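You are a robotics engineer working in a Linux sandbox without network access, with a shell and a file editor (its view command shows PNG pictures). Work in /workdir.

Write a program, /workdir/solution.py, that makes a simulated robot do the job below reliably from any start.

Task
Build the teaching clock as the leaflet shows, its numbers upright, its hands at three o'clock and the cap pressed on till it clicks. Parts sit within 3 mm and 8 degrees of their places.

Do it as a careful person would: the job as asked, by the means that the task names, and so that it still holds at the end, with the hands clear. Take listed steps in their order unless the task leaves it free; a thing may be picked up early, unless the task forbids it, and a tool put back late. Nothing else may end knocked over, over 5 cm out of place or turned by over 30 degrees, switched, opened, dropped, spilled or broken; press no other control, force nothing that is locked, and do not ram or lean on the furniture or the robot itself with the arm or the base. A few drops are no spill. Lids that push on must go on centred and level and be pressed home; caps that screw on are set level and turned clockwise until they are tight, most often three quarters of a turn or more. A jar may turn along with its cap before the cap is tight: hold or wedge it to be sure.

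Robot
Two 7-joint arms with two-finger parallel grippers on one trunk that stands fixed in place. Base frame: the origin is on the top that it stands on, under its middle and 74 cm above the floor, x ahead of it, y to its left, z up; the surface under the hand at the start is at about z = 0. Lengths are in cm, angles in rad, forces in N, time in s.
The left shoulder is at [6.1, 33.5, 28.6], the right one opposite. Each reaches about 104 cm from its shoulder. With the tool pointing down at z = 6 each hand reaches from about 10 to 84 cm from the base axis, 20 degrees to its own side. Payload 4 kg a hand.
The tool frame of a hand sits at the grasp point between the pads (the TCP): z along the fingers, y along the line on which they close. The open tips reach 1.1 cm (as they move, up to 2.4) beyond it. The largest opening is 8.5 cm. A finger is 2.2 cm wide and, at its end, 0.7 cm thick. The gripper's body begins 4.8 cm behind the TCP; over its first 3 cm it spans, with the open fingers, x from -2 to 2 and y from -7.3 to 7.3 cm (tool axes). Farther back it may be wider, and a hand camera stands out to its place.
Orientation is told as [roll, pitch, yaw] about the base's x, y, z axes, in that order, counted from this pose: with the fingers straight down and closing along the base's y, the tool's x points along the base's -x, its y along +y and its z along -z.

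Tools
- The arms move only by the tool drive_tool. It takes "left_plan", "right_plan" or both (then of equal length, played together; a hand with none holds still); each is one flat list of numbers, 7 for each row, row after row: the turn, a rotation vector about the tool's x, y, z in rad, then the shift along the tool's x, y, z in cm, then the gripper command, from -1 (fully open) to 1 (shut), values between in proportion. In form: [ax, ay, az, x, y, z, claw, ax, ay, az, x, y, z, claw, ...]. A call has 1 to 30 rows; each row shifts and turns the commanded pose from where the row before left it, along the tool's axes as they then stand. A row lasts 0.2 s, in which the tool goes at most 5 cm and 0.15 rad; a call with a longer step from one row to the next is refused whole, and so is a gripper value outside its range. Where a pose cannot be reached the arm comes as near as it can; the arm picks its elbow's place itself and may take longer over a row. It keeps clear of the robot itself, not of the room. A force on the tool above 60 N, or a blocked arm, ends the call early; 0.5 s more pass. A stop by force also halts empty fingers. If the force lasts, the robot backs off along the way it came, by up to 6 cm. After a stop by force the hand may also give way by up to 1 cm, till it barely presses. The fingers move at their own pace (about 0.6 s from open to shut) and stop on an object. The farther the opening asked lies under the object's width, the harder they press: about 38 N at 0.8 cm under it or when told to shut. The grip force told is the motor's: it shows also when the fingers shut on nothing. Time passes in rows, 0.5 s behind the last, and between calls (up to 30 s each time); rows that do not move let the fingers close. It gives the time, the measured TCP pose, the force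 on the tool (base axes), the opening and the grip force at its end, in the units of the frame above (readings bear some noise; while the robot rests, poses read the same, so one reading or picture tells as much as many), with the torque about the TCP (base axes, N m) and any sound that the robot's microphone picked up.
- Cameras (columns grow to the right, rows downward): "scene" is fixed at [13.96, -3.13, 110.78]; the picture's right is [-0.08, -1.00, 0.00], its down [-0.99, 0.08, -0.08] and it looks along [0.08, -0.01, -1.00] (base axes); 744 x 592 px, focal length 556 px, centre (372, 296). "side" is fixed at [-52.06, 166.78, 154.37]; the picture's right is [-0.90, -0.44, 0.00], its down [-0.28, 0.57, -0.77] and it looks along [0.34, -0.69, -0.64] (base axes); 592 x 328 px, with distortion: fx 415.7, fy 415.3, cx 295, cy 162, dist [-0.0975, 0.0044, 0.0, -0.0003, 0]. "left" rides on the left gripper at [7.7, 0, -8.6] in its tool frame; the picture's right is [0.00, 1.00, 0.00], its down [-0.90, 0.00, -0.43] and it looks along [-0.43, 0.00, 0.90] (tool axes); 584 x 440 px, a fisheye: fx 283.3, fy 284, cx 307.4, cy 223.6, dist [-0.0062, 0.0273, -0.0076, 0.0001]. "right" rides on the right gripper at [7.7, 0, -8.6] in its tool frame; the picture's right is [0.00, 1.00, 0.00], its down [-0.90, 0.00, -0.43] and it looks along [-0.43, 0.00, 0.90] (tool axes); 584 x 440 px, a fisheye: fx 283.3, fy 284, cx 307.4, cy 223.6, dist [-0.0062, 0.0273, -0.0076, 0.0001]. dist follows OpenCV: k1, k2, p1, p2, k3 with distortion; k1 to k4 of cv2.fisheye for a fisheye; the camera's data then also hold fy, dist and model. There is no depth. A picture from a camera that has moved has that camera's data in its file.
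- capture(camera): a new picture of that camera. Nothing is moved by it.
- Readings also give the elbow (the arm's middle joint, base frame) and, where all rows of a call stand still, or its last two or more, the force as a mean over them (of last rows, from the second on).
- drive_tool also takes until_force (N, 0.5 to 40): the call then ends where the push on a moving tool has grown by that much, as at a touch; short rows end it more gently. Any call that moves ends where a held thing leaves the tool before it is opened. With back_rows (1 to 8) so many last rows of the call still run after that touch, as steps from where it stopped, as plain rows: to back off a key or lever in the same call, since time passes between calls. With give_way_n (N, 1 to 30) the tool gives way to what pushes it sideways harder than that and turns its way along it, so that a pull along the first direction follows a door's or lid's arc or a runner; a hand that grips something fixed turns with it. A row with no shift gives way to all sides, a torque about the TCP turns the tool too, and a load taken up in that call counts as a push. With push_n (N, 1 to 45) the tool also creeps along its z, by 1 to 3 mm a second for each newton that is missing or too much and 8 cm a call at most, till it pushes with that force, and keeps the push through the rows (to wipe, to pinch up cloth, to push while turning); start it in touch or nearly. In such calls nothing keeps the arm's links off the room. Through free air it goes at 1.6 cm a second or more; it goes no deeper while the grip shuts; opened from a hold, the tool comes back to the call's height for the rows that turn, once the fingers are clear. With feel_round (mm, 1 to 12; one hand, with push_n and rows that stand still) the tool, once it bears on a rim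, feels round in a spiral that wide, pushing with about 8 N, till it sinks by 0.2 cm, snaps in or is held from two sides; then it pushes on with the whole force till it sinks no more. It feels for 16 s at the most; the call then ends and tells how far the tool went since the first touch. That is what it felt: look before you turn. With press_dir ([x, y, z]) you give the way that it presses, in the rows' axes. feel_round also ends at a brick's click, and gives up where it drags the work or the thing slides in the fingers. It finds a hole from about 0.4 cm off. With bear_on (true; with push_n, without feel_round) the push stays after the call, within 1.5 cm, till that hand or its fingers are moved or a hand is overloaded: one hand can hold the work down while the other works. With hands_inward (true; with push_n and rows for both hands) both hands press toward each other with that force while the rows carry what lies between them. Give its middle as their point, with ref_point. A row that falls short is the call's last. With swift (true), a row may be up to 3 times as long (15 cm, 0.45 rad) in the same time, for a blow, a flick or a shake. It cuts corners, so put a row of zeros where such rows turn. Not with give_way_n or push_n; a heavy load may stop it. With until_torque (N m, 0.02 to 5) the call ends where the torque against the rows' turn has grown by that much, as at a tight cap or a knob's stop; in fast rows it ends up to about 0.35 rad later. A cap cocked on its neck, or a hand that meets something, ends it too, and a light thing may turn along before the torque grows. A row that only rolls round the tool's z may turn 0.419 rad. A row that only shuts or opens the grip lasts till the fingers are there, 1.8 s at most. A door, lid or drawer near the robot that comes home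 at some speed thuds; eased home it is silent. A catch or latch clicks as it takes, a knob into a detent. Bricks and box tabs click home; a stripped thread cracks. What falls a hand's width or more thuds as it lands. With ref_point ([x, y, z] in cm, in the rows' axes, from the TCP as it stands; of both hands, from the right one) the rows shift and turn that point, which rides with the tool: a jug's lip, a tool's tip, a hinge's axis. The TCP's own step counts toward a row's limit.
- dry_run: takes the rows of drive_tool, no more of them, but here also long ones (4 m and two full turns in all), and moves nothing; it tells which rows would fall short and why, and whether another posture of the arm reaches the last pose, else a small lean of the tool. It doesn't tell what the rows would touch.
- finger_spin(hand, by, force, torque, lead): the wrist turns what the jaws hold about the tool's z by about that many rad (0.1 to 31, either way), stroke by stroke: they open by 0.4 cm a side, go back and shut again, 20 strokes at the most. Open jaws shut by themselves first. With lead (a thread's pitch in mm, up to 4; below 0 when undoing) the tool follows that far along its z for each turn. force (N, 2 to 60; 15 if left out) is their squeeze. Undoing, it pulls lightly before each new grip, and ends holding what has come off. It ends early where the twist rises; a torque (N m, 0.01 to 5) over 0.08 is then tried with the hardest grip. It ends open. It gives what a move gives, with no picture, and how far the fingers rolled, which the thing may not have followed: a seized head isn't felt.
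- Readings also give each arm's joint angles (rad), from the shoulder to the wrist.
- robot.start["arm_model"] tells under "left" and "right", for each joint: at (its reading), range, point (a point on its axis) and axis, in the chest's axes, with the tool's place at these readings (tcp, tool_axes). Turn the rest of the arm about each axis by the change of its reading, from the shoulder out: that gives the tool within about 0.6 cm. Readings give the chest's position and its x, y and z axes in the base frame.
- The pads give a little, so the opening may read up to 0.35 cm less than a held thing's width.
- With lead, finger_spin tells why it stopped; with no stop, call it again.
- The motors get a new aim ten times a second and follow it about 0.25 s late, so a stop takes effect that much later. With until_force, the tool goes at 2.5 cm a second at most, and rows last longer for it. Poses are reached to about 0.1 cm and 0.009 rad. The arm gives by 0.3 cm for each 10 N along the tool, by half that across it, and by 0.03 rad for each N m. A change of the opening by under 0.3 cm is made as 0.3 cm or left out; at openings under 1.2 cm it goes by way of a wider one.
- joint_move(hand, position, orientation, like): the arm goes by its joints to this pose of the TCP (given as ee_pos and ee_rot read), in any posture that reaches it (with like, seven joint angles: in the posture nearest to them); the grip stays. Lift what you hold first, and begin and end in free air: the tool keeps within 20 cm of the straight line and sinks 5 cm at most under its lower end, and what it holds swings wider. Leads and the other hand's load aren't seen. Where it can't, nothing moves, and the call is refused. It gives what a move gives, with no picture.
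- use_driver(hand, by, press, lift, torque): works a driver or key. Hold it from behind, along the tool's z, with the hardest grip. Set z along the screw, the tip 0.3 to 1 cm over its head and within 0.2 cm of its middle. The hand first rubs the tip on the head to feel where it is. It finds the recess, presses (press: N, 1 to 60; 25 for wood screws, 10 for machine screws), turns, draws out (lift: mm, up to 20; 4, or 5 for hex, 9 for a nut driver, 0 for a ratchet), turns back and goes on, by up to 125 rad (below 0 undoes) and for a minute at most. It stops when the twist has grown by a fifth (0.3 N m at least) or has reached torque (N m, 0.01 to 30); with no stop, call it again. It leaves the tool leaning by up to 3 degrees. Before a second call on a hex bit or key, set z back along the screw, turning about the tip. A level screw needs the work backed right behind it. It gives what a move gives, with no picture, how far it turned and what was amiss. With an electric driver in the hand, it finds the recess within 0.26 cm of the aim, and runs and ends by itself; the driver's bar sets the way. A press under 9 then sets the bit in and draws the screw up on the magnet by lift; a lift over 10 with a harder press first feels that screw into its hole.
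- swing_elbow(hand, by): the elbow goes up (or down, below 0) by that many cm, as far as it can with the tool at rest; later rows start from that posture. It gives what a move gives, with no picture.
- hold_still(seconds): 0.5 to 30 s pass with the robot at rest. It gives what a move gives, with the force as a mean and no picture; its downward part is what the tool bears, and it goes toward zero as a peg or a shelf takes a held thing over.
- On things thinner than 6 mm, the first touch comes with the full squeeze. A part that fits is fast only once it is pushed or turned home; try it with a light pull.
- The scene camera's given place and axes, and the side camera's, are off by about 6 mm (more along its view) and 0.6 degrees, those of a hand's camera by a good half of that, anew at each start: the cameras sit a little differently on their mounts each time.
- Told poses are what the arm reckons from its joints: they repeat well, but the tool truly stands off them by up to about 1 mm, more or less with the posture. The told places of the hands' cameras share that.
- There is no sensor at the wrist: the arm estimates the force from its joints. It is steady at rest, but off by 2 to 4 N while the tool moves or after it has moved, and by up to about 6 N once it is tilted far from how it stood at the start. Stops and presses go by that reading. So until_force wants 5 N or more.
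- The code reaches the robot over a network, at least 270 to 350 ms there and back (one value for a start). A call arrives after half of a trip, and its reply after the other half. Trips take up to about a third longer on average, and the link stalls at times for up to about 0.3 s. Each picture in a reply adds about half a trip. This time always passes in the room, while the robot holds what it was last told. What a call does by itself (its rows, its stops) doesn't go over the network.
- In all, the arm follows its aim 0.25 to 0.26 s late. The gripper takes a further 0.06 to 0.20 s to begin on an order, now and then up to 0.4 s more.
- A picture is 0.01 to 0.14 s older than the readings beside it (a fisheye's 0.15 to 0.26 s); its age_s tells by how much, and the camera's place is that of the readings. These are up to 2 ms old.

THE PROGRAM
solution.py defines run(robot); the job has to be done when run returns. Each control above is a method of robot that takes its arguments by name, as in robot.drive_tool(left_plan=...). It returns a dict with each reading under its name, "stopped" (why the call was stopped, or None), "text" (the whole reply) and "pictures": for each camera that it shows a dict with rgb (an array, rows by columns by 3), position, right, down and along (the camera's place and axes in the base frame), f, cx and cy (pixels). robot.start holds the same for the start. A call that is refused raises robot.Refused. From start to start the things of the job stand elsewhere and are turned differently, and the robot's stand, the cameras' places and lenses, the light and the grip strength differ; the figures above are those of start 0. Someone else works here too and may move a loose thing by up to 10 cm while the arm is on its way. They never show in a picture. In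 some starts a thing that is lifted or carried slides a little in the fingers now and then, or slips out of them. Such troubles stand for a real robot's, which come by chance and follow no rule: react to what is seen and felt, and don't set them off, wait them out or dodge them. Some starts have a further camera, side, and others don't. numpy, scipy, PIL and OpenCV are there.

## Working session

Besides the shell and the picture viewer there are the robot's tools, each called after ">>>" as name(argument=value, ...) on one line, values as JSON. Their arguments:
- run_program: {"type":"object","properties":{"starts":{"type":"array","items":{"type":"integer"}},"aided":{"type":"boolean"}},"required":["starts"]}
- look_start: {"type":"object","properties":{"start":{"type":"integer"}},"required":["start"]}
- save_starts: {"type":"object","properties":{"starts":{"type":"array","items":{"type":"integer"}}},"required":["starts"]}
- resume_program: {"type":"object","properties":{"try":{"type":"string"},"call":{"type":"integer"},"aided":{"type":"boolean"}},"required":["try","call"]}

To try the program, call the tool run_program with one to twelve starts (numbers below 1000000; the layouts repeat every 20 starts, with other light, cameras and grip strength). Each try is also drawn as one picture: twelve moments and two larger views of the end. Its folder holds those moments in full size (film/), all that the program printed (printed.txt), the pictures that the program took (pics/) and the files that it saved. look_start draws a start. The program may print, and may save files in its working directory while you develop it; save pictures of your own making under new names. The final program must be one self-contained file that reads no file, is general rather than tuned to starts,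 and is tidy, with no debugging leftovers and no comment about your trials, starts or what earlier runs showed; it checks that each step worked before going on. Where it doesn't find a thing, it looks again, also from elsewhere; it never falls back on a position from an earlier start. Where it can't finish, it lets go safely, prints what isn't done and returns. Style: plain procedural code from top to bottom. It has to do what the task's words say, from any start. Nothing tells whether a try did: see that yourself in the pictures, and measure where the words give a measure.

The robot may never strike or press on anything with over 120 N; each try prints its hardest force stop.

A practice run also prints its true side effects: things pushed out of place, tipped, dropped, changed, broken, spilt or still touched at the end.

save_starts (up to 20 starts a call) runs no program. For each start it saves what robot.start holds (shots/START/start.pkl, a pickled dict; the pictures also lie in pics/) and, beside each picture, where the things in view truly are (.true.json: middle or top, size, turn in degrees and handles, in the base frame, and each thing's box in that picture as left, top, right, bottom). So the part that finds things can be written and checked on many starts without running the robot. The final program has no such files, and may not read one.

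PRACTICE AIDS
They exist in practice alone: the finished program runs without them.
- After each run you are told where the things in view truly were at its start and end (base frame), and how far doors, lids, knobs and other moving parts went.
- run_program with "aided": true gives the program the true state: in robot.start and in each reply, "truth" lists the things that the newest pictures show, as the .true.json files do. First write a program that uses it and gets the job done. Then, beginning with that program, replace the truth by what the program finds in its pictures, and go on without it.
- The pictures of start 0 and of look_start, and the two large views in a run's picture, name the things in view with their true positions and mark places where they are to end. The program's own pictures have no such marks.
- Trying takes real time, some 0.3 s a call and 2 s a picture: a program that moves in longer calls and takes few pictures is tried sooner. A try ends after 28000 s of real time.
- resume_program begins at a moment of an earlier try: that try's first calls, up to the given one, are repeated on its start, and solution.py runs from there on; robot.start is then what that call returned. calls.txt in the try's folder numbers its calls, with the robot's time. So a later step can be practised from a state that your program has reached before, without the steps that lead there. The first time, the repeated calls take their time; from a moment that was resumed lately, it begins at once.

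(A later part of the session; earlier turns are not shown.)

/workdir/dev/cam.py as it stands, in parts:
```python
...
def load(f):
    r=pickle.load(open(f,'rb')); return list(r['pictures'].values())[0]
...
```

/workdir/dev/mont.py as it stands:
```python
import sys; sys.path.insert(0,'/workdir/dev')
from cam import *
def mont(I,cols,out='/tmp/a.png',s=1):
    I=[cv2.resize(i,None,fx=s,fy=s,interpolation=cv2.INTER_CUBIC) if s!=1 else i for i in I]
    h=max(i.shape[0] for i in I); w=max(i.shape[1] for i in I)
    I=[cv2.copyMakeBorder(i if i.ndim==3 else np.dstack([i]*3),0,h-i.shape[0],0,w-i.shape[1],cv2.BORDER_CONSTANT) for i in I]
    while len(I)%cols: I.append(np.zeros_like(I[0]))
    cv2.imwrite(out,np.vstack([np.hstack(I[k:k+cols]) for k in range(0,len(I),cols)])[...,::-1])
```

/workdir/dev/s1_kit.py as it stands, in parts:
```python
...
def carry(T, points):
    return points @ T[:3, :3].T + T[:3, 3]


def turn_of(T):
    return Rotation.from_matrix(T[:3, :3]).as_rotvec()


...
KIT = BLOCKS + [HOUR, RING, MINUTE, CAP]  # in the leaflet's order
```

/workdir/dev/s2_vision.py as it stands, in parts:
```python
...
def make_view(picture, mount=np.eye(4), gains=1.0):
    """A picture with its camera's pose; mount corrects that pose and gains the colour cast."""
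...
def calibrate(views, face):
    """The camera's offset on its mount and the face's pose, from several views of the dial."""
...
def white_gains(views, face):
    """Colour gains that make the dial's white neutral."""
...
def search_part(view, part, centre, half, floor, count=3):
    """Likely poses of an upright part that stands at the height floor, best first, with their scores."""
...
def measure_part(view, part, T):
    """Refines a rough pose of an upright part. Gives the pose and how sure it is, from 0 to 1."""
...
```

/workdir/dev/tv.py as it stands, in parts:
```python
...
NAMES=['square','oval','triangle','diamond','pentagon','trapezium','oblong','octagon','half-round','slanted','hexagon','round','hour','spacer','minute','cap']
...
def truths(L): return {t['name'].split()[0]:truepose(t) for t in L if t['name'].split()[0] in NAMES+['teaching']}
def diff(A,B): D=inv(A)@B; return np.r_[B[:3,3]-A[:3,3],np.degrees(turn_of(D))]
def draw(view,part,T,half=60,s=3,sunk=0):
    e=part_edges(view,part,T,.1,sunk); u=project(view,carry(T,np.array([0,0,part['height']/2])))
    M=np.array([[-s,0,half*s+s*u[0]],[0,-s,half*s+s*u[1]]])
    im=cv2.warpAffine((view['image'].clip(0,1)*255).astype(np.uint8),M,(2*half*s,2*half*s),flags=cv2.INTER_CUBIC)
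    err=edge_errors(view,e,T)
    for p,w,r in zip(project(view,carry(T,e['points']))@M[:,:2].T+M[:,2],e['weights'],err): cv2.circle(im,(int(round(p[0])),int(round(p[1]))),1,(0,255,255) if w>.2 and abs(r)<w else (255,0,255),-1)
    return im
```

View /tmp/a.png

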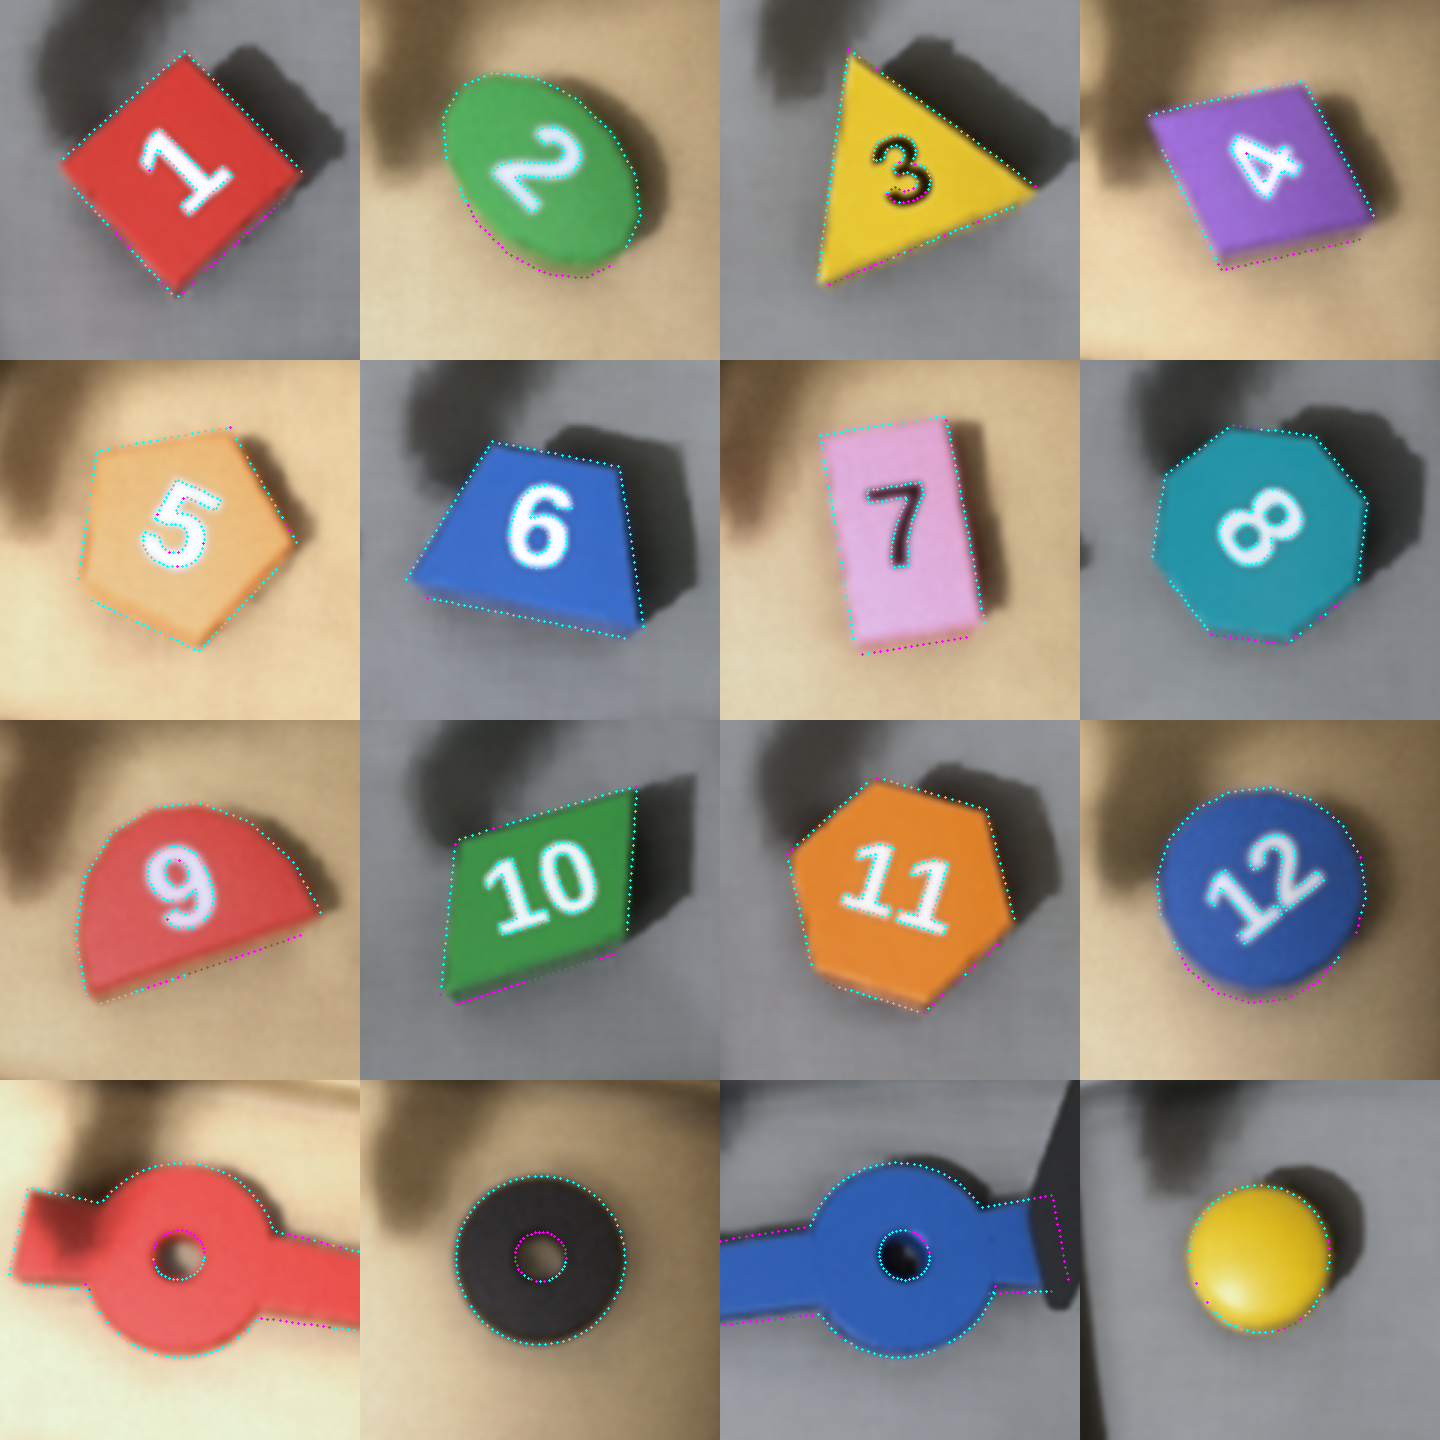

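View /workdir/start0/pics/000_scene.png

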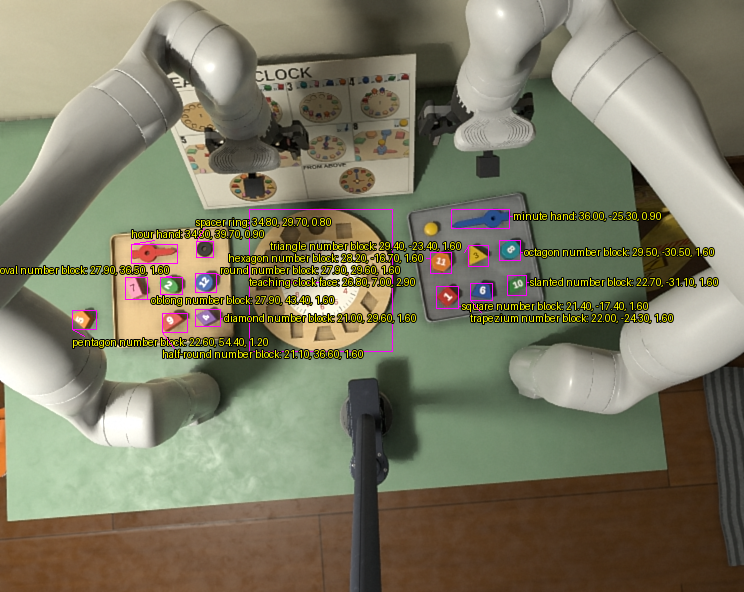

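View /workdir/start0/pics/000_left.png

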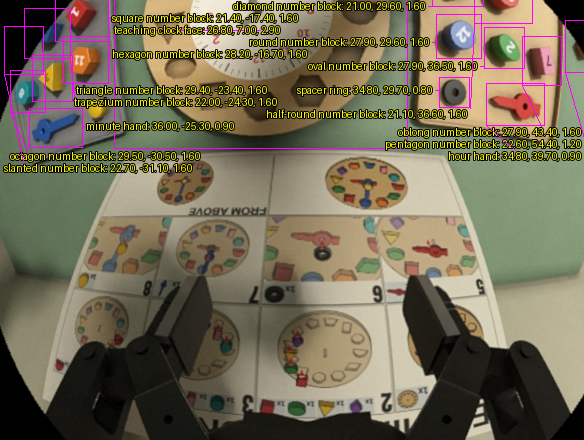

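View /workdir/start0/pics/000_side.png

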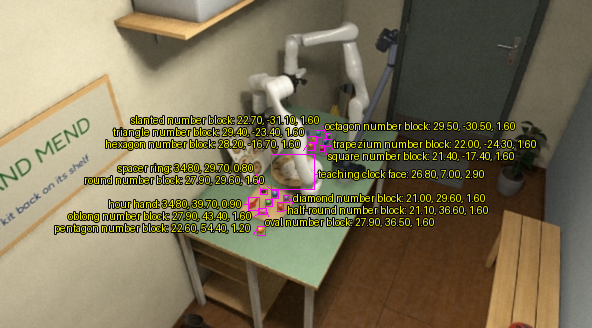

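```bash
cd /workdir; cat solution.py; ls runs runs/*; cat shots/0/pics/000_scene.true.json | head -c 3000
```

```text
import time, pickle
import numpy as np, cv2
from scipy.spatial.transform import Rotation as Rot
R0=np.diag([-1.,1.,-1.])
def rot(rpy): return Rot.from_euler('xyz',rpy).as_matrix()@R0
def rpy(R): return [float(v) for v in Rot.from_matrix(R@R0).as_euler('xyz')]
S={'cmd':{}}
def pose(h): 
    r=S['last']; return np.array(r[h+'_ee_pos'],float), rot(r[h+'_ee_rot'])
def rows_to(p0,Ra,p1,Rb,g,step=4.0,astep=0.14,nmin=1):
    w=Rot.from_matrix(Ra.T@Rb).as_rotvec()
    n=max(nmin,int(np.ceil(max(np.linalg.norm(p1-p0)/step,np.linalg.norm(w)/astep))))
    out=[];R=Ra
    for i in range(n):
        out.append(list(w/n)+list(R.T@(p1-p0)/n)+[g])
        R=R@Rot.from_rotvec(w/n).as_matrix()
    return out
def move(robot,h,p,R,g=-1,step=4.0,still=0,**kw):
    p0,Ra=S['cmd'].get(h) or pose(h); p=np.array(p,float)
    rows=rows_to(p0,Ra,p,R,g,step)+[[0]*6+[g]]*still
    for i in range(0,len(rows),30):
        r=robot.drive_tool(**{h+'_plan':[float(x) for row in rows[i:i+30] for x in row]},**kw)
        S['last']=r
    m,Rm=pose(h); e=Rot.from_matrix(Rm@R.T).as_rotvec()
    S['cmd'][h]=(p,R) if not r['stopped'] and np.linalg.norm(m-p)<.5 else None
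    print('move',h,np.round(p,2),'err',np.round(m-p,2),np.round(e,3),'F',r[h+'_wrist_force'],'gap',r[h+'_finger_gap'],r[h+'_gripper_force'],'t',r['time_s'],r['stopped'] or '',[ (k,r[k]) for k in r if not k.startswith(('left_','right_','chest','truth','pictures','text','time','stopped','left joints','right joints'))] or '')
    return r
def jm(robot,h,p,R,sw,fam=0):
    q=ik(S[h],np.array(p,float),R,np.radians([sw]))[fam]
    r=robot.joint_move(hand=h,position=[float(v) for v in p],orientation=rpy(R),like=[float(v) for v in q[:7]])
    S['last']=r; S['cmd'][h]=(np.array(p,float),R)
def snap(robot,cam,name):
    r=robot.capture(camera=cam)
    d=dict(r); d['last']={k:v for k,v in S['last'].items() if k!='pictures'}
    pickle.dump(d,open(name+'.pkl','wb'))
    return r
def rv(v): return Rot.from_rotvec(v).as_matrix()
def arm_zero(start,h):
    m=start['arm_model'][h]; C=np.array(start['chest axes']).T; c=np.array(start['chest position'])
    P=np.array(m['point']+[m['tcp']])@C.T+c; A=np.array(m['axis'])@C.T; T=C@np.array(m['tool_axes']).T
    for j in range(7):
        R=rv(-A[j]/np.linalg.norm(A[j])*m['at'][j]); P[j+1:]=(P[j+1:]-P[j])@R.T+P[j]; A[j+1:]=A[j+1:]@R.T; T=R@T
    return dict(P=P,A=A,T=T,lim=np.array(m['range']))
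def zyz(M,s):
    return np.stack([np.arctan2(s*M[:,1,2],s*M[:,0,2]),s*np.arccos(np.clip(M[:,2,2],-1,1)),np.arctan2(s*M[:,2,1],-s*M[:,2,0])],1)
def ik(a,p,R,sw):
    P=a['P']; Sh=np.array([P[0,0],P[0,1],P[1,2]]); l1,l2,l3=P[3,2]-P[1,2],P[5,2]-P[3,2],P[7,2]-P[5,2]
    d=p-l3*R[:,2]-Sh; n=np.linalg.norm(d); d=d/n
    if not abs(l1-l2)<n<l1+l2: return np.zeros((0,8))
    up=np.array([0,0,1.])-d*d[2]; up/=np.linalg.norm(up); side=np.cross(up,d)
    c=(l1*l1+n*n-l2*l2)/(2*l1*n)
    u=c*d+np.sqrt(1-c*c)*(np.cos(sw)[:,None]*up+np.sin(sw)[:,None]*side)
    f=(n*d-l1*u)/l2; y=np.cross(u,f); y/=np.linalg.norm(y,axis=1)[:,None]
    M3=np.stack([np.cross(y,u),y,u],2); M4=np.stack([np.cross(y,f),y,f],2)
    W=M4.transpose(0,2,1)@R@a['T'].T
    sg=np.where(np.abs(a['A'][:,2])>.5,np.sign(a['A'][:,2]),1)
    q4=np.arccos((u*f).sum(1))[:,None]
    return np.vstack([np.hstack([np.hstack([zyz(M3,s),q4,zyz(W,t)])*sg,sw[:,None]]) for s in (1,-1) for t in (1,-1)])
def margin(a,q): return np.minimum(q[:,:7]-a['lim'][:,0],a['lim'][:,1]-q[:,:7])
def tool(yaw,pitch): return rv([0,0,yaw])@rv([0,pitch,0])@R0
def camto(c,yaw,pitch):
    R=tool(yaw,pitch); return np.array(c,float)-R@[7.7,0,-8.6],R
def run(robot):
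    S['last']=robot.start
    for h in ('left','right'): S[h]=arm_zero(robot.start,h)
    T={t['name'].split()[0]:t for t in robot.start['truth']}
    c=np.array(T['teaching']['centre']); c[2]=0
    jm(robot,'right',[32,-35,28],tool(0,.3),-40)
    jm(robot,'left',[32,30,28],tool(0,.3),40)
    snap(robot,'scene','scene')
    for h in ('left','right'):
        sg=1 if h=='left' else -1
        views=[((0,0,26),0,.4),((-3,0,19),0,.3),((-3,6*sg,19),-.7*sg,.25),((-3,-6*sg,19),.7*sg,.25),((-2,-6*sg,19),1.4*sg,.25),((-9,0,17),0,0)]
        for k,(d,yaw,pitch) in enumerate(views):
            move(robot,h,*camto(c+d,yaw,pitch),still=1); snap(robot,h,f'face_{h}{k}')
        if h=='left':
            for k in range(12):
                a=-np.pi/6*(k+1); q=c+10.5*np.array([np.cos(a),np.sin(a),0])
                z=13.5 if 3<k<7 else 13
                if 3<k<7: z=17
                move(robot,h,*camto(q+[-1.5,0,z+(1.5 if k in(0,10,11) else 0)],0,0.2 if k in (0,10,11) else 0),still=1); snap(robot,h,f'pocket{k+1}')
            move(robot,h,c+[0,0,12],tool(0,0))
            move(robot,h,c+[1.5,0,5.5],tool(0,-.3),still=1); snap(robot,h,'pinside')
            move(robot,h,c+[0,0,9],tool(0,.4),still=1)
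            p=c+[0,0,9]
            for d in ([.05,0,0],[.05,0,0],[.05,0,0],[-.05,0,0],[-.05,0,0],[-.05,0,0],[0,.05,0],[0,.05,0],[0,-.05,0],[0,-.05,0],[0,0,-.5],[0,0,-.5],[0,0,0],[0,0,1]):
                p=p+d; move(robot,h,p,tool(0,.4))
        names=['round','oval','oblong','pentagon','half-round','diamond','spacer','hour'] if h=='left' else ['hexagon','triangle','octagon','slanted','trapezium','square','cap','minute']
        if h=='right':
            T['cap']={'centre':(np.array(T['hexagon']['centre'])*2-T['square']['centre'])}
        move(robot,h,np.array(T[names[0]]['centre'])+[0,0,12],tool(0,.3))
        for n in names:
            q=np.array(T[n]['centre'],float); q[2]=0
            move(robot,h,*camto(q+[-1,0,13.6],0.2*sg,0),still=1); snap(robot,h,f'top_{n}')
            if n in ('spacer','hour','cap','minute'):
                move(robot,h,q+[2.5,0,5],tool(0,-.3),still=1); snap(robot,h,f'side_{n}')
            move(robot,h,q+[0,0,5.5],tool(0.2*sg,.45),still=1); snap(robot,h,f'obl_{n}')
        move(robot,h,[32,38*sg,22],tool(0.3*sg,.3))
runs:
002_start5
003_start5
004_start5
005_start16
005_start17

runs/002_start5:
pics

runs/003_start5:
calls.txt
cap.pkl
face0.pkl
face1.pkl
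face2.pkl
film
film.png
hour.pkl
leafA0.pkl
leafA1.pkl
leafA2.pkl
leafB0.pkl
leafB1.pkl
leafB2.pkl
minute.pkl
pics
printed.txt
ring.pkl
scene.pkl
solution.py
tray0.pkl
tray1.pkl

runs/004_start5:
calls.txt
film
film.png
pics
printed.txt
solution.py

runs/005_start16:
cal.pk
calls.txt
face_left0.pkl
face_left1.pkl
face_left2.pkl
face_left3.pkl
face_left4.pkl
face_left5.pkl
face_right0.pkl
face_right1.pkl
face_right2.pkl
face_right3.pkl
face_right4.pkl
face_right5.pkl
film
film.png
obl_cap.pkl
obl_diamond.pkl
obl_half-round.pkl
obl_hexagon.pkl
obl_hour.pkl
obl_minute.pkl
obl_oblong.pkl
obl_octagon.pkl
obl_oval.pkl
obl_pentagon.pkl
obl_round.pkl
obl_slanted.pkl
obl_spacer.pkl
obl_square.pkl
obl_trapezium.pkl
obl_triangle.pkl
pics
pinside.pkl
pocket1.pkl
pocket10.pkl
pocket11.pkl
pocket12.pkl
pocket2.pkl
pocket3.pkl
pocket4.pkl
pocket5.pkl
pocket6.pkl
pocket7.pkl
pocket8.pkl
pocket9.pkl
printed.txt
scene.pkl
side_cap.pkl
side_hour.pkl
side_minute.pkl
side_spacer.pkl
solution.py
top_cap.pkl
top_diamond.pkl
top_half-round.pkl
top_hexagon.pkl
top_hour.pkl
top_minute.pkl
top_oblong.pkl
top_octagon.pkl
top_oval.pkl
top_pentagon.pkl
top_round.pkl
top_slanted.pkl
top_spacer.pkl
top_square.pkl
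top_trapezium.pkl
top_triangle.pkl

runs/005_start17:
cal.pk
calls.txt
face_left0.pkl
face_left1.pkl
face_left2.pkl
face_left3.pkl
face_left4.pkl
face_left5.pkl
face_right0.pkl
face_right1.pkl
face_right2.pkl
face_right3.pkl
face_right4.pkl
face_right5.pkl
film
film.png
obl_cap.pkl
obl_diamond.pkl
obl_half-round.pkl
obl_hexagon.pkl
obl_hour.pkl
obl_minute.pkl
obl_oblong.pkl
obl_octagon.pkl
obl_oval.pkl
obl_pentagon.pkl
obl_round.pkl
obl_slanted.pkl
obl_spacer.pkl
obl_square.pkl
obl_trapezium.pkl
obl_triangle.pkl
pics
pinside.pkl
pocket1.pkl
pocket10.pkl
pocket11.pkl
pocket12.pkl
pocket2.pkl
pocket3.pkl
pocket4.pkl
pocket5.pkl
pocket6.pkl
pocket7.pkl
pocket8.pkl
pocket9.pkl
printed.txt
scene.pkl
side_cap.pkl
side_hour.pkl
side_minute.pkl
side_spacer.pkl
solution.py
top_cap.pkl
top_diamond.pkl
top_half-round.pkl
top_hexagon.pkl
top_hour.pkl
top_minute.pkl
top_oblong.pkl
top_octagon.pkl
top_oval.pkl
top_pentagon.pkl
top_round.pkl
top_slanted.pkl
top_spacer.pkl
top_square.pkl
top_trapezium.pkl
top_triangle.pkl
{"time_s": 0.0, "things": [{"name": "teaching clock face", "centre": [26.8, 7.0, 2.9], "size": [28.0, 28.0, 5.8], "yaw": -90.0, "tilt": 0, "foot_top_z": [0.0, 5.8], "box": [249, 209, 392, 351]}, {"name": "oblong number block", "centre": [27.9, 43.4, 1.6], "size": [2.2, 3.7, 2.4], "yaw": -70.0, "tilt": 0, "foot_top_z": [0.4, 2.8], "box": [125, 277, 147, 299]}, {"name": "oval number block", "centre": [27.9, 36.5, 1.6], "size": [4.0, 2.6, 2.4], "yaw": -125.0, "tilt": 0, "foot_top_z": [0.4, 2.8], "box": [160, 277, 182, 294]}, {"name": "round number block", "centre": [27.9, 29.6, 1.6], "size": [3.5, 3.5, 2.4], "yaw": -40.0, "tilt": 0, "foot_top_z": [0.4, 2.8], "box": [195, 273, 216, 292]}, {"name": "pentagon number block", "centre": [22.6, 54.4, 1.2], "size": [3.7, 3.5, 2.4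], "yaw": -32.0, "tilt": 0, "foot_top_z": [0.0, 2.4], "box": [72, 310, 96, 329]}, {"name": "half-round number block", "centre": [21.1, 36.6, 1.6], "size": [4.2, 2.7, 2.4], "yaw": -60.0, "tilt": 0, "foot_top_z": [0.4, 2.8], "box": [162, 313, 187, 332]}, {"name": "diamond number block", "centre": [21.0, 29.6, 1.6], "size": [3.4, 4.3, 2.4], "yaw": -15.0, "tilt": 0, "foot_top_z": [0.4, 2.8], "box": [195, 309, 220, 326]}, {"name": "hexagon number block", "centre": [28.2, -16.7, 1.6], "size": [4.0, 3.4, 2.4], "yaw": -110.0, "tilt": 0, "foot_top_z": [0.4, 2.8], "box": [430, 252, 451, 273]}, {"name": "triangle number block", "centre": [29.4, -23.4, 1.6], "size": [4.0, 3.4, 2.4], "yaw": -70.0, "tilt": 0, "foot_top_z": [0.4, 2.8], "box": [468, 245, 488, 266]}, {"name": "octagon number block", "centre": [29.5, -30.5, 1.6], "size": [3.5, 3.5, 2.4], "yaw": -145.0, "tilt": 0, "foot_top_z": [0.4, 2.8], "box": [499, 240, 520, 260]}, {"name": "square number block", "centre": [21.4, -17.4, 1.6], "size": [2.9, 2.9, 2.4], "yaw": -50.0, "tilt": 0, "foot_top_z": [0.4, 2.8], "box": [436, 286, 458, 308]}, {"name": "trapezium number block", "centre": [22.0, -24.3, 1.6], "size": [4.0, 2.6, 2.4], "yaw": -105.0, "tilt": 0, "foot_top_z": [0.4, 2.8], "box": [470, 283, 492, 300]}, {"name": "slanted number block", "centre": [22.7, -31.1, 1.6], "size": [4.2, 2.4, 2.4], "yaw": -75.0, "tilt": 0, "foot_top_z": [0.4, 2.8], "box": [507, 275, 526, 295]}, {"name": "hour hand", "centre": [34.8, 39.7, 0.9], "size": [3.6, 8.9, 1.0], "yaw": -180.0, "tilt": 0, "foot_top_z": [0.4, 1.4], "box": [131, 244, 177, 263]}, {"name": "spacer ring", "centre": [34.8, 29.7, 0.8], "size": [3.2, 3.0, 0.8], "yaw": -90.0, "tilt": 0, "foot_top_z": [0.4, 1.2], "box": [196, 241, 213, 257]}, {"name": "minute hand", "centre": [36.0, -25.3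, 0.9], "size": [3.6, 11.5, 1.0], "yaw": 5.0, "tilt": 0, "foot_top_z": [0.4, 1.4], "box": [451, 209, 509, 228]}]}
```

```bash
cd /workdir; cat > /tmp/t1.py <<'E'
exec(open('/workdir/dev/tv.py').read())
import sys
run=sys.argv[1]; kind=sys.argv[2]
d='/workdir/runs/%s/'%run
cal={}
for h in ('left','right'):
    P=[load(d+f'face_{h}{k}.pkl') for k in (0,2,3,4)]
    tr=truths(P[0]['truth']); face=tr['teaching']
    V=[make_view(p['pictures'][h]) for p in P]
    m,f=calibrate(V,face); cal[h]=(m,white_gains([make_view(p['pictures'][h],m) for p in P],f))
    print(h,diff(face,f),m[:3,3],turn_of(m))
I=[]
for n,part in zip(NAMES,KIT):
    p=load(d+f'{kind}_{n}.pkl'); h=list(p['pictures'])[0]
    v=make_view(p['pictures'][h],*cal[h]); tr=truths(p['truth'])
    if n=='cap':
        c=carry(v['T'],np.array([0,0,1.]))-v['T'][:3,3]; T=search_part(v,part,np.array(p['last'][h+'_ee_pos'][:2]),6,.4)[0][0]
    else: T=search_part(v,part,tr[n][:2,3],2,.4)[0][0]
    T,q=measure_part(v,part,T)
    print(n,round(q,2),diff(tr[n],T) if n in tr else T[:3,3])
    I.append(draw(v,part,T))
mont(I,4)
E
python3 /tmp/t1.py 005_start17 obl
```

```text
Traceback (most recent call last):
  File "/tmp/t1.py", line 8, in <module>
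    tr=truths(P[0]['truth']); face=tr['teaching']
              ~~~~^^^^^^^^^
KeyError: 'truth'
```

View /tmp/a.png

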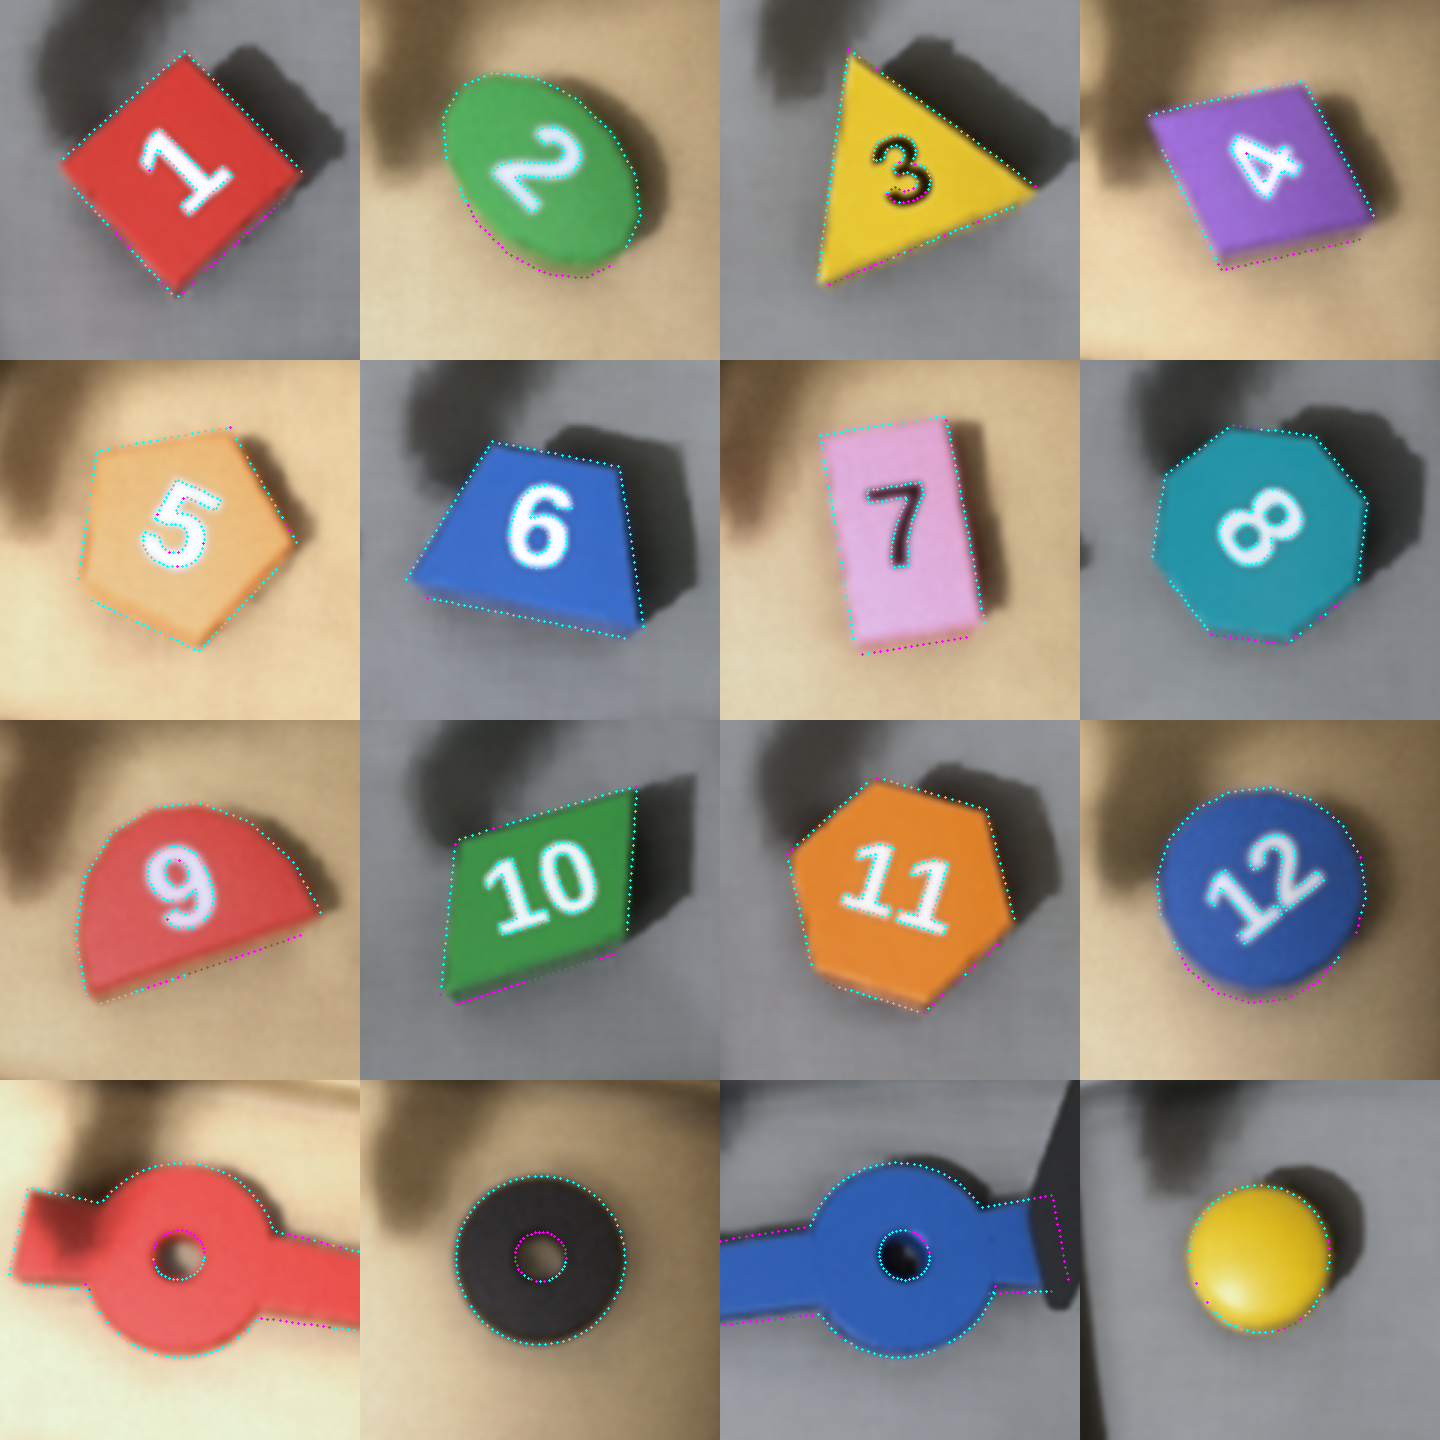

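```bash
cd /workdir; cat dev/cam.py dev/gt.py; sed -i "s#tr=truths(P\[0\]\['truth'\]); face#tr=truths(json.load(open('/workdir/shots/%s/pics/000_scene.true.json'%run.split('start')[1]))['things']); face#; s#; tr=truths(p\['truth'\])##" /tmp/t1.py; python3 /tmp/t1.py 005_start17 obl
```

```text
import numpy as np, cv2, pickle
from scipy.spatial.transform import Rotation as Rot
def load(f):
    r=pickle.load(open(f,'rb')); return list(r['pictures'].values())[0]
def axes(c): 
    M=np.array([c['right'],c['down'],c['along']]).T
    u,_,v=np.linalg.svd(M); return u@v
def proj(c,P,R=None,t=None):
    R=axes(c) if R is None else R; t=np.array(c['position']) if t is None else t
    X=(np.asarray(P,float)-t)@R
    if c.get('model')=='fisheye':
        r=np.hypot(X[...,0],X[...,1])+1e-12; th=np.arctan2(r,X[...,2]); k=c['dist']; t2=th*th
        d=th*(1+t2*(k[0]+t2*(k[1]+t2*(k[2]+t2*k[3]))))/r
    else: d=1/X[...,2]
    return np.stack([c['cx']+c['f']*X[...,0]*d,c['cy']+c.get('fy',c['f'])*X[...,1]*d],-1)
def ortho(c,cx,cy,z,half,s,R=None,t=None,yaw=0):
    g=(np.arange(int(2*half*s))+.5)/s-half
    U,V=np.meshgrid(g,g); a=-V; b=-U
    P=np.stack([cx+a*np.cos(yaw)-b*np.sin(yaw),cy+a*np.sin(yaw)+b*np.cos(yaw),np.full_like(U,z)],-1)
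    uv=proj(c,P,R,t).astype(np.float32)
    return cv2.remap(c['rgb'],uv[...,0],uv[...,1],cv2.INTER_CUBIC)
import sys; sys.path.insert(0,'/workdir/dev')
from mont import *
def rv(v): return Rot.from_rotvec(v).as_matrix()
NAMES=['square','oval','triangle','diamond','pentagon','trapezium','oblong','octagon','half-round','slanted','hexagon','round']
LEFT=['round','oval','oblong','pentagon','half-round','diamond','spacer','hour']
def getview(D,n,pre='top_'):
    r=pickle.load(open(D+pre+n+'.pkl','rb')); c=list(r['pictures'].values())[0]
    x=pickle.load(open(D+'cal.pk','rb'))['x']; d=x[:6] if n in LEFT else x[6:12]
    R=axes(c); T={t['name'].split()[0]:t for t in r['truth']}
    return c,R@rv(d[3:]),np.array(c['position'])+R@d[:3],TTraceback (most recent call last):
  File "/tmp/t1.py", line 9, in <module>
    V=[make_view(p['pictures'][h]) for p in P]
                 ~^^^^^^^^^^^^
KeyError: 'pictures'
```

```bash
cd /workdir; cat > /tmp/t1.py <<'E'
exec(open('/workdir/dev/tv.py').read())
import sys
load=lambda f: pickle.load(open(f,'rb'))
run=sys.argv[1]; kind=sys.argv[2]
d='/workdir/runs/%s/'%run
cal={}
for h in ('left','right'):
    P=[load(d+f'face_{h}{k}.pkl') for k in (0,2,3,4)]
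    tr=truths(P[0]['truth']); face=tr['teaching']
    V=[make_view(p['pictures'][h]) for p in P]
    m,f=calibrate(V,face); cal[h]=(m,white_gains([make_view(p['pictures'][h],m) for p in P],f))
    print(h,diff(face,f),m[:3,3],turn_of(m))
I=[]
for n,part in zip(NAMES,KIT):
    p=load(d+f'{kind}_{n}.pkl'); h=list(p['pictures'])[0]
    v=make_view(p['pictures'][h],*cal[h]); tr=truths(p['truth'])
    if n=='cap':
        T=search_part(v,part,np.array(p['last'][h+'_ee_pos'][:2]),8,.4)[0][0]
    else: T=search_part(v,part,tr[n][:2,3],2,.4)[0][0]
    T,q=measure_part(v,part,T)
    print(n,round(q,2),diff(tr[n],T) if n in tr else T[:3,3])
    I.append(draw(v,part,T))
mont(I,4)
E
python3 /tmp/t1.py 005_start17 obl
```

```text
left [ 0.022  0.002 -0.006  0.     0.     0.007] [ 0.32  -0.025 -0.192] [-0.001  0.004 -0.001]
right [ 0.004 -0.047  0.004  0.     0.     0.328] [ 0.035  0.034 -0.022] [-0.007 -0.002  0.001]
square 0.99 [ 0.06   0.016 -0.019  0.113 -0.198  0.17 ]
oval 0.98 [ 0.073  0.056 -0.082  0.027 -0.008  0.207]
triangle 0.92 [ 0.083 -0.019 -0.208  0.298 -0.016  0.54 ]
diamond 0.98 [ 0.008  0.013 -0.073 -0.019 -0.02   0.019]
pentagon 0.97 [-0.018  0.038  0.101 -0.005 -0.029  0.157]
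trapezium 0.99 [-0.083 -0.062  0.025 -0.077 -0.018  0.837]
oblong 0.98 [ 0.051  0.023 -0.088 -0.019 -0.01   0.115]
octagon 1.0 [-0.152 -0.022 -0.081 -0.057  0.167  0.403]
half-round 0.98 [-0.01   0.016 -0.016  0.042 -0.02   0.005]
slanted 0.99 [-0.033 -0.031  0.092  0.063 -0.031  0.341]
hexagon 0.99 [ 0.004 -0.036  0.053  0.004  0.096  0.48 ]
round 0.99 [-0.061  0.042  0.131  0.036 -0.025 -0.109]
hour 1.0 [0.034 0.03  0.009 0.028 0.013 0.133]
spacer 0.92 [-0.043 -0.043  0.01  -0.003 -0.003 89.   ]
minute 0.97 [-0.047 -0.046  0.081 -0.031  0.009  0.425]
cap 1.0 [ 41.182 -13.03    0.416]
```

View /tmp/a.png

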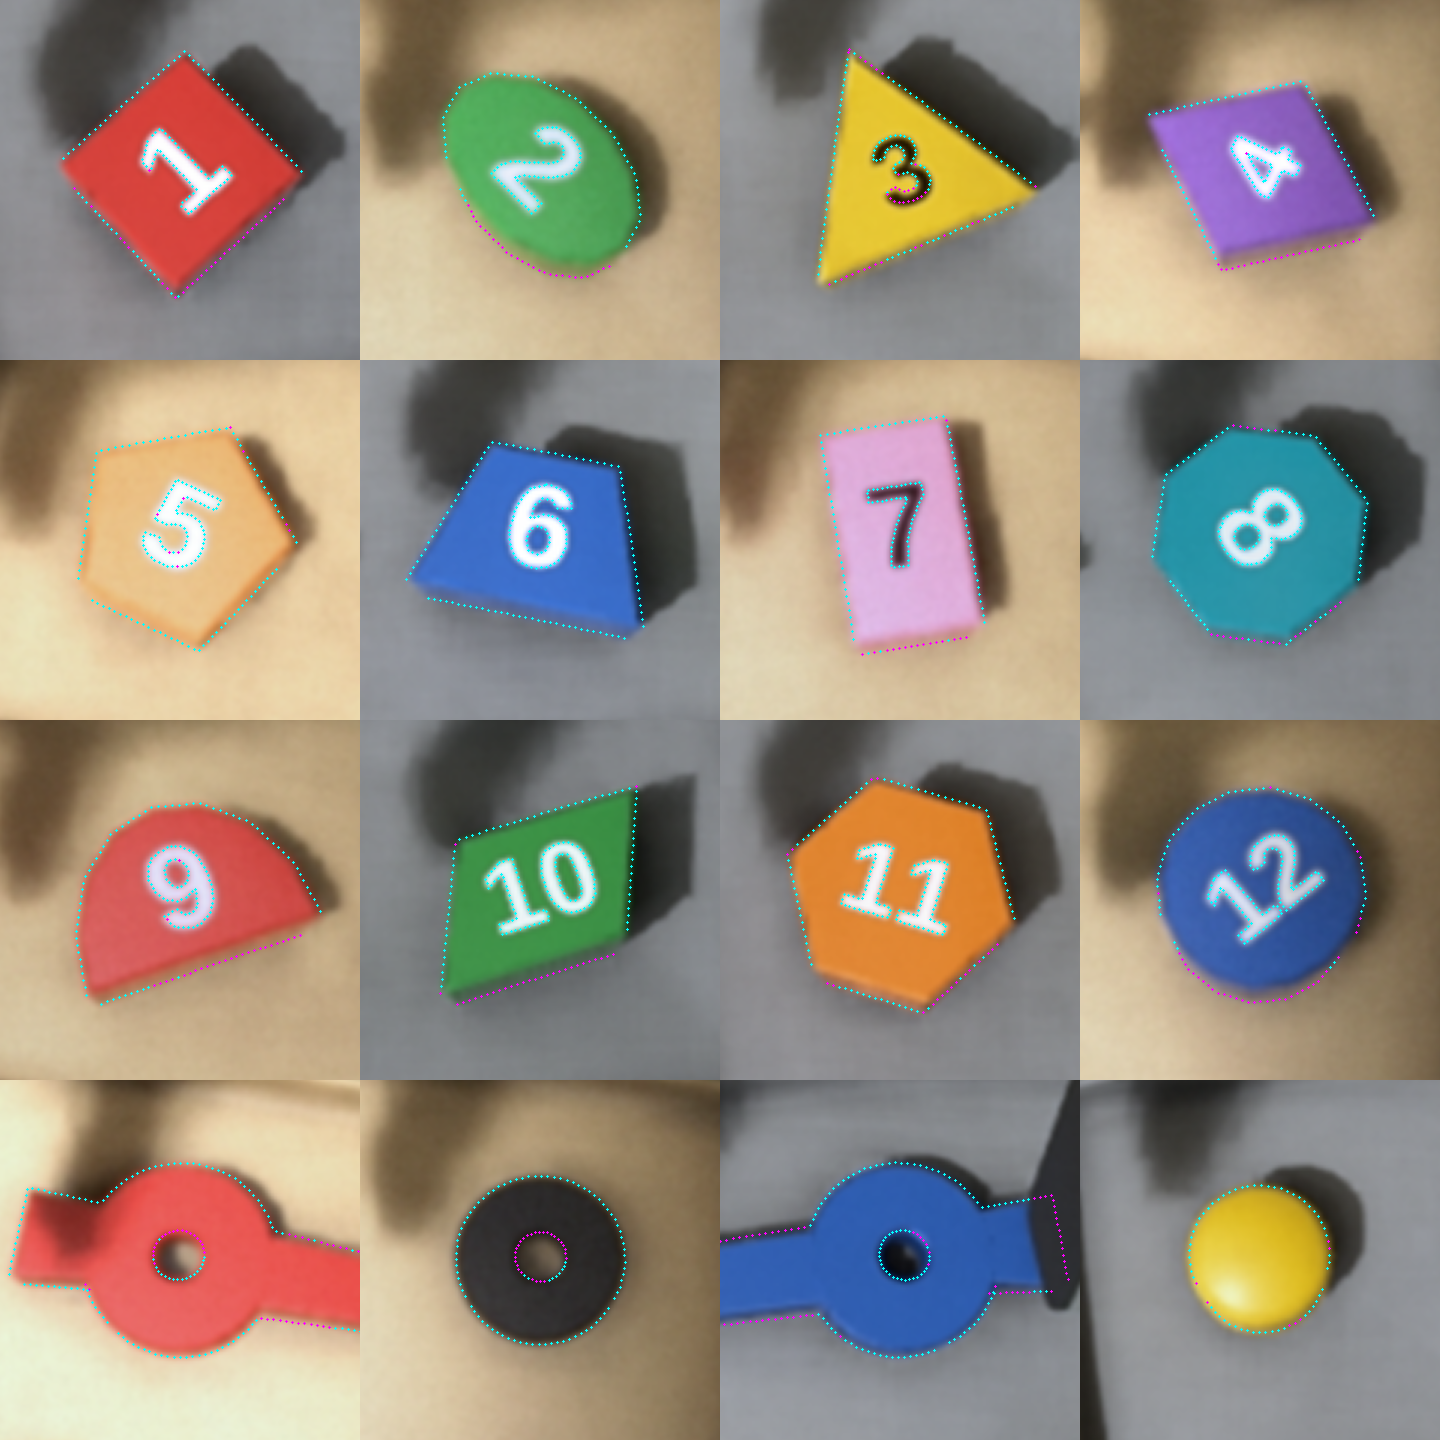

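```bash
cd /workdir; python3 - <<'E'
exec(open('/workdir/dev/tv.py').read())
s=pickle.load(open('shots/5/start.pkl','rb'))
for h in('left','right'): print(s['arm_model'][h])
d='runs/005_start17/'
mont([load(d+n+'.pkl')['rgb'] for n in ('side_spacer','side_hour','side_cap','side_minute','obl_hour','obl_minute')],2)
E
head -20 runs/005_start17/calls.txt; tail -3 runs/005_start17/calls.txt; ls -la --time-style=full-iso runs/005_start17 | sort -k6,7 | sed -n '2,3p;$p'
```

```text
{'at': [-0.30718, 0.34191, -0.95417, 1.58336, 0.28397, 1.36345, 2.46161], 'range': [[-3.05433, 3.05433], [-2.19911, 2.19911], [-3.05433, 3.05433], [0.03491, 2.53073], [-3.05433, 3.05433], [-2.04204, 2.04204], [-3.05433, 3.05433]], 'point': [[6.0, 33.0, -12.83], [5.84, 33.51, 0.0], [12.37, 36.25, 19.82], [18.74, 37.89, 39.82], [34.26, 24.59, 35.7], [42.32, 18.07, 33.52], [42.32, 18.06, 16.77]], 'axis': [[0.0, 0.0, -1.0], [-0.3023, 0.9532, 0.0], [0.3197, 0.1014, 0.9421], [0.5577, 0.7836, -0.2736], [0.7619, -0.6141, -0.2059], [0.6277, 0.7785, 0.0007], [0.0004, 0.0005, -1.0]], 'slides': [False, False, False, False, False, False, False], 'tcp': [42.33, 18.07, 2.57], 'tool_axes': [[-1.0, -0.0014, -0.0004], [-0.0014, 1.0, 0.0005], [0.0004, 0.0005, -1.0]]}
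{'at': [-0.62779, 0.67998, -1.39347, 1.57673, 0.673, 1.45543, 2.33316], 'range': [[-3.05433, 3.05433], [-2.19911, 2.19911], [-3.05433, 3.05433], [0.03491, 2.53073], [-3.05433, 3.05433], [-2.04204, 2.04204], [-3.05433, 3.05433]], 'point': [[6.0, -33.0, -12.83], [5.68, -33.44, 0.0], [16.01, -41.72, 16.36], [26.39, -49.11, 33.12], [40.36, -33.76, 31.11], [47.62, -26.14, 29.88], [47.61, -26.14, 13.14]], 'axis': [[0.0, 0.0, 1.0], [0.5873, 0.8093, 0.0], [-0.5088, 0.3693, -0.7776], [-0.5159, 0.5924, 0.6189], [-0.6862, -0.7182, 0.1155], [-0.7231, 0.6908, -0.0004], [-0.0001, 0.0005, 1.0]], 'slides': [False, False, False, False, False, False, False], 'tcp': [47.61, -26.15, -1.07], 'tool_axes': [[-1.0, 0.0002, -0.0001], [0.0002, 1.0, -0.0005], [0.0001, -0.0005, -1.0]]}
1 3.5 s joint_move
2 6.7 s joint_move
3 7.0 s capture
4 9.6 s drive_tool
5 9.9 s capture
6 11.5 s drive_tool
7 11.9 s capture
8 14.3 s drive_tool
9 14.6 s capture
10 17.8 s drive_tool
11 18.1 s capture
12 20.3 s drive_tool
13 20.7 s capture
14 24.1 s drive_tool
15 24.4 s capture
16 26.6 s drive_tool
17 26.9 s capture
18 28.6 s drive_tool
19 28.9 s capture
20 30.5 s drive_tool
143 184.2 s drive_tool
144 184.5 s capture
145 186.9 s drive_tool
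-rw-r--r-- 1 agent agent    2956 1970-01-01 00:00:00.000000000 +0000 calls.txt
-rw-r--r-- 1 agent agent 1419922 1970-01-01 00:00:00.000000000 +0000 film.png
drwxr-xr-x 4 agent agent    4096 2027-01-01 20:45:47.734519231 +0000 .
```

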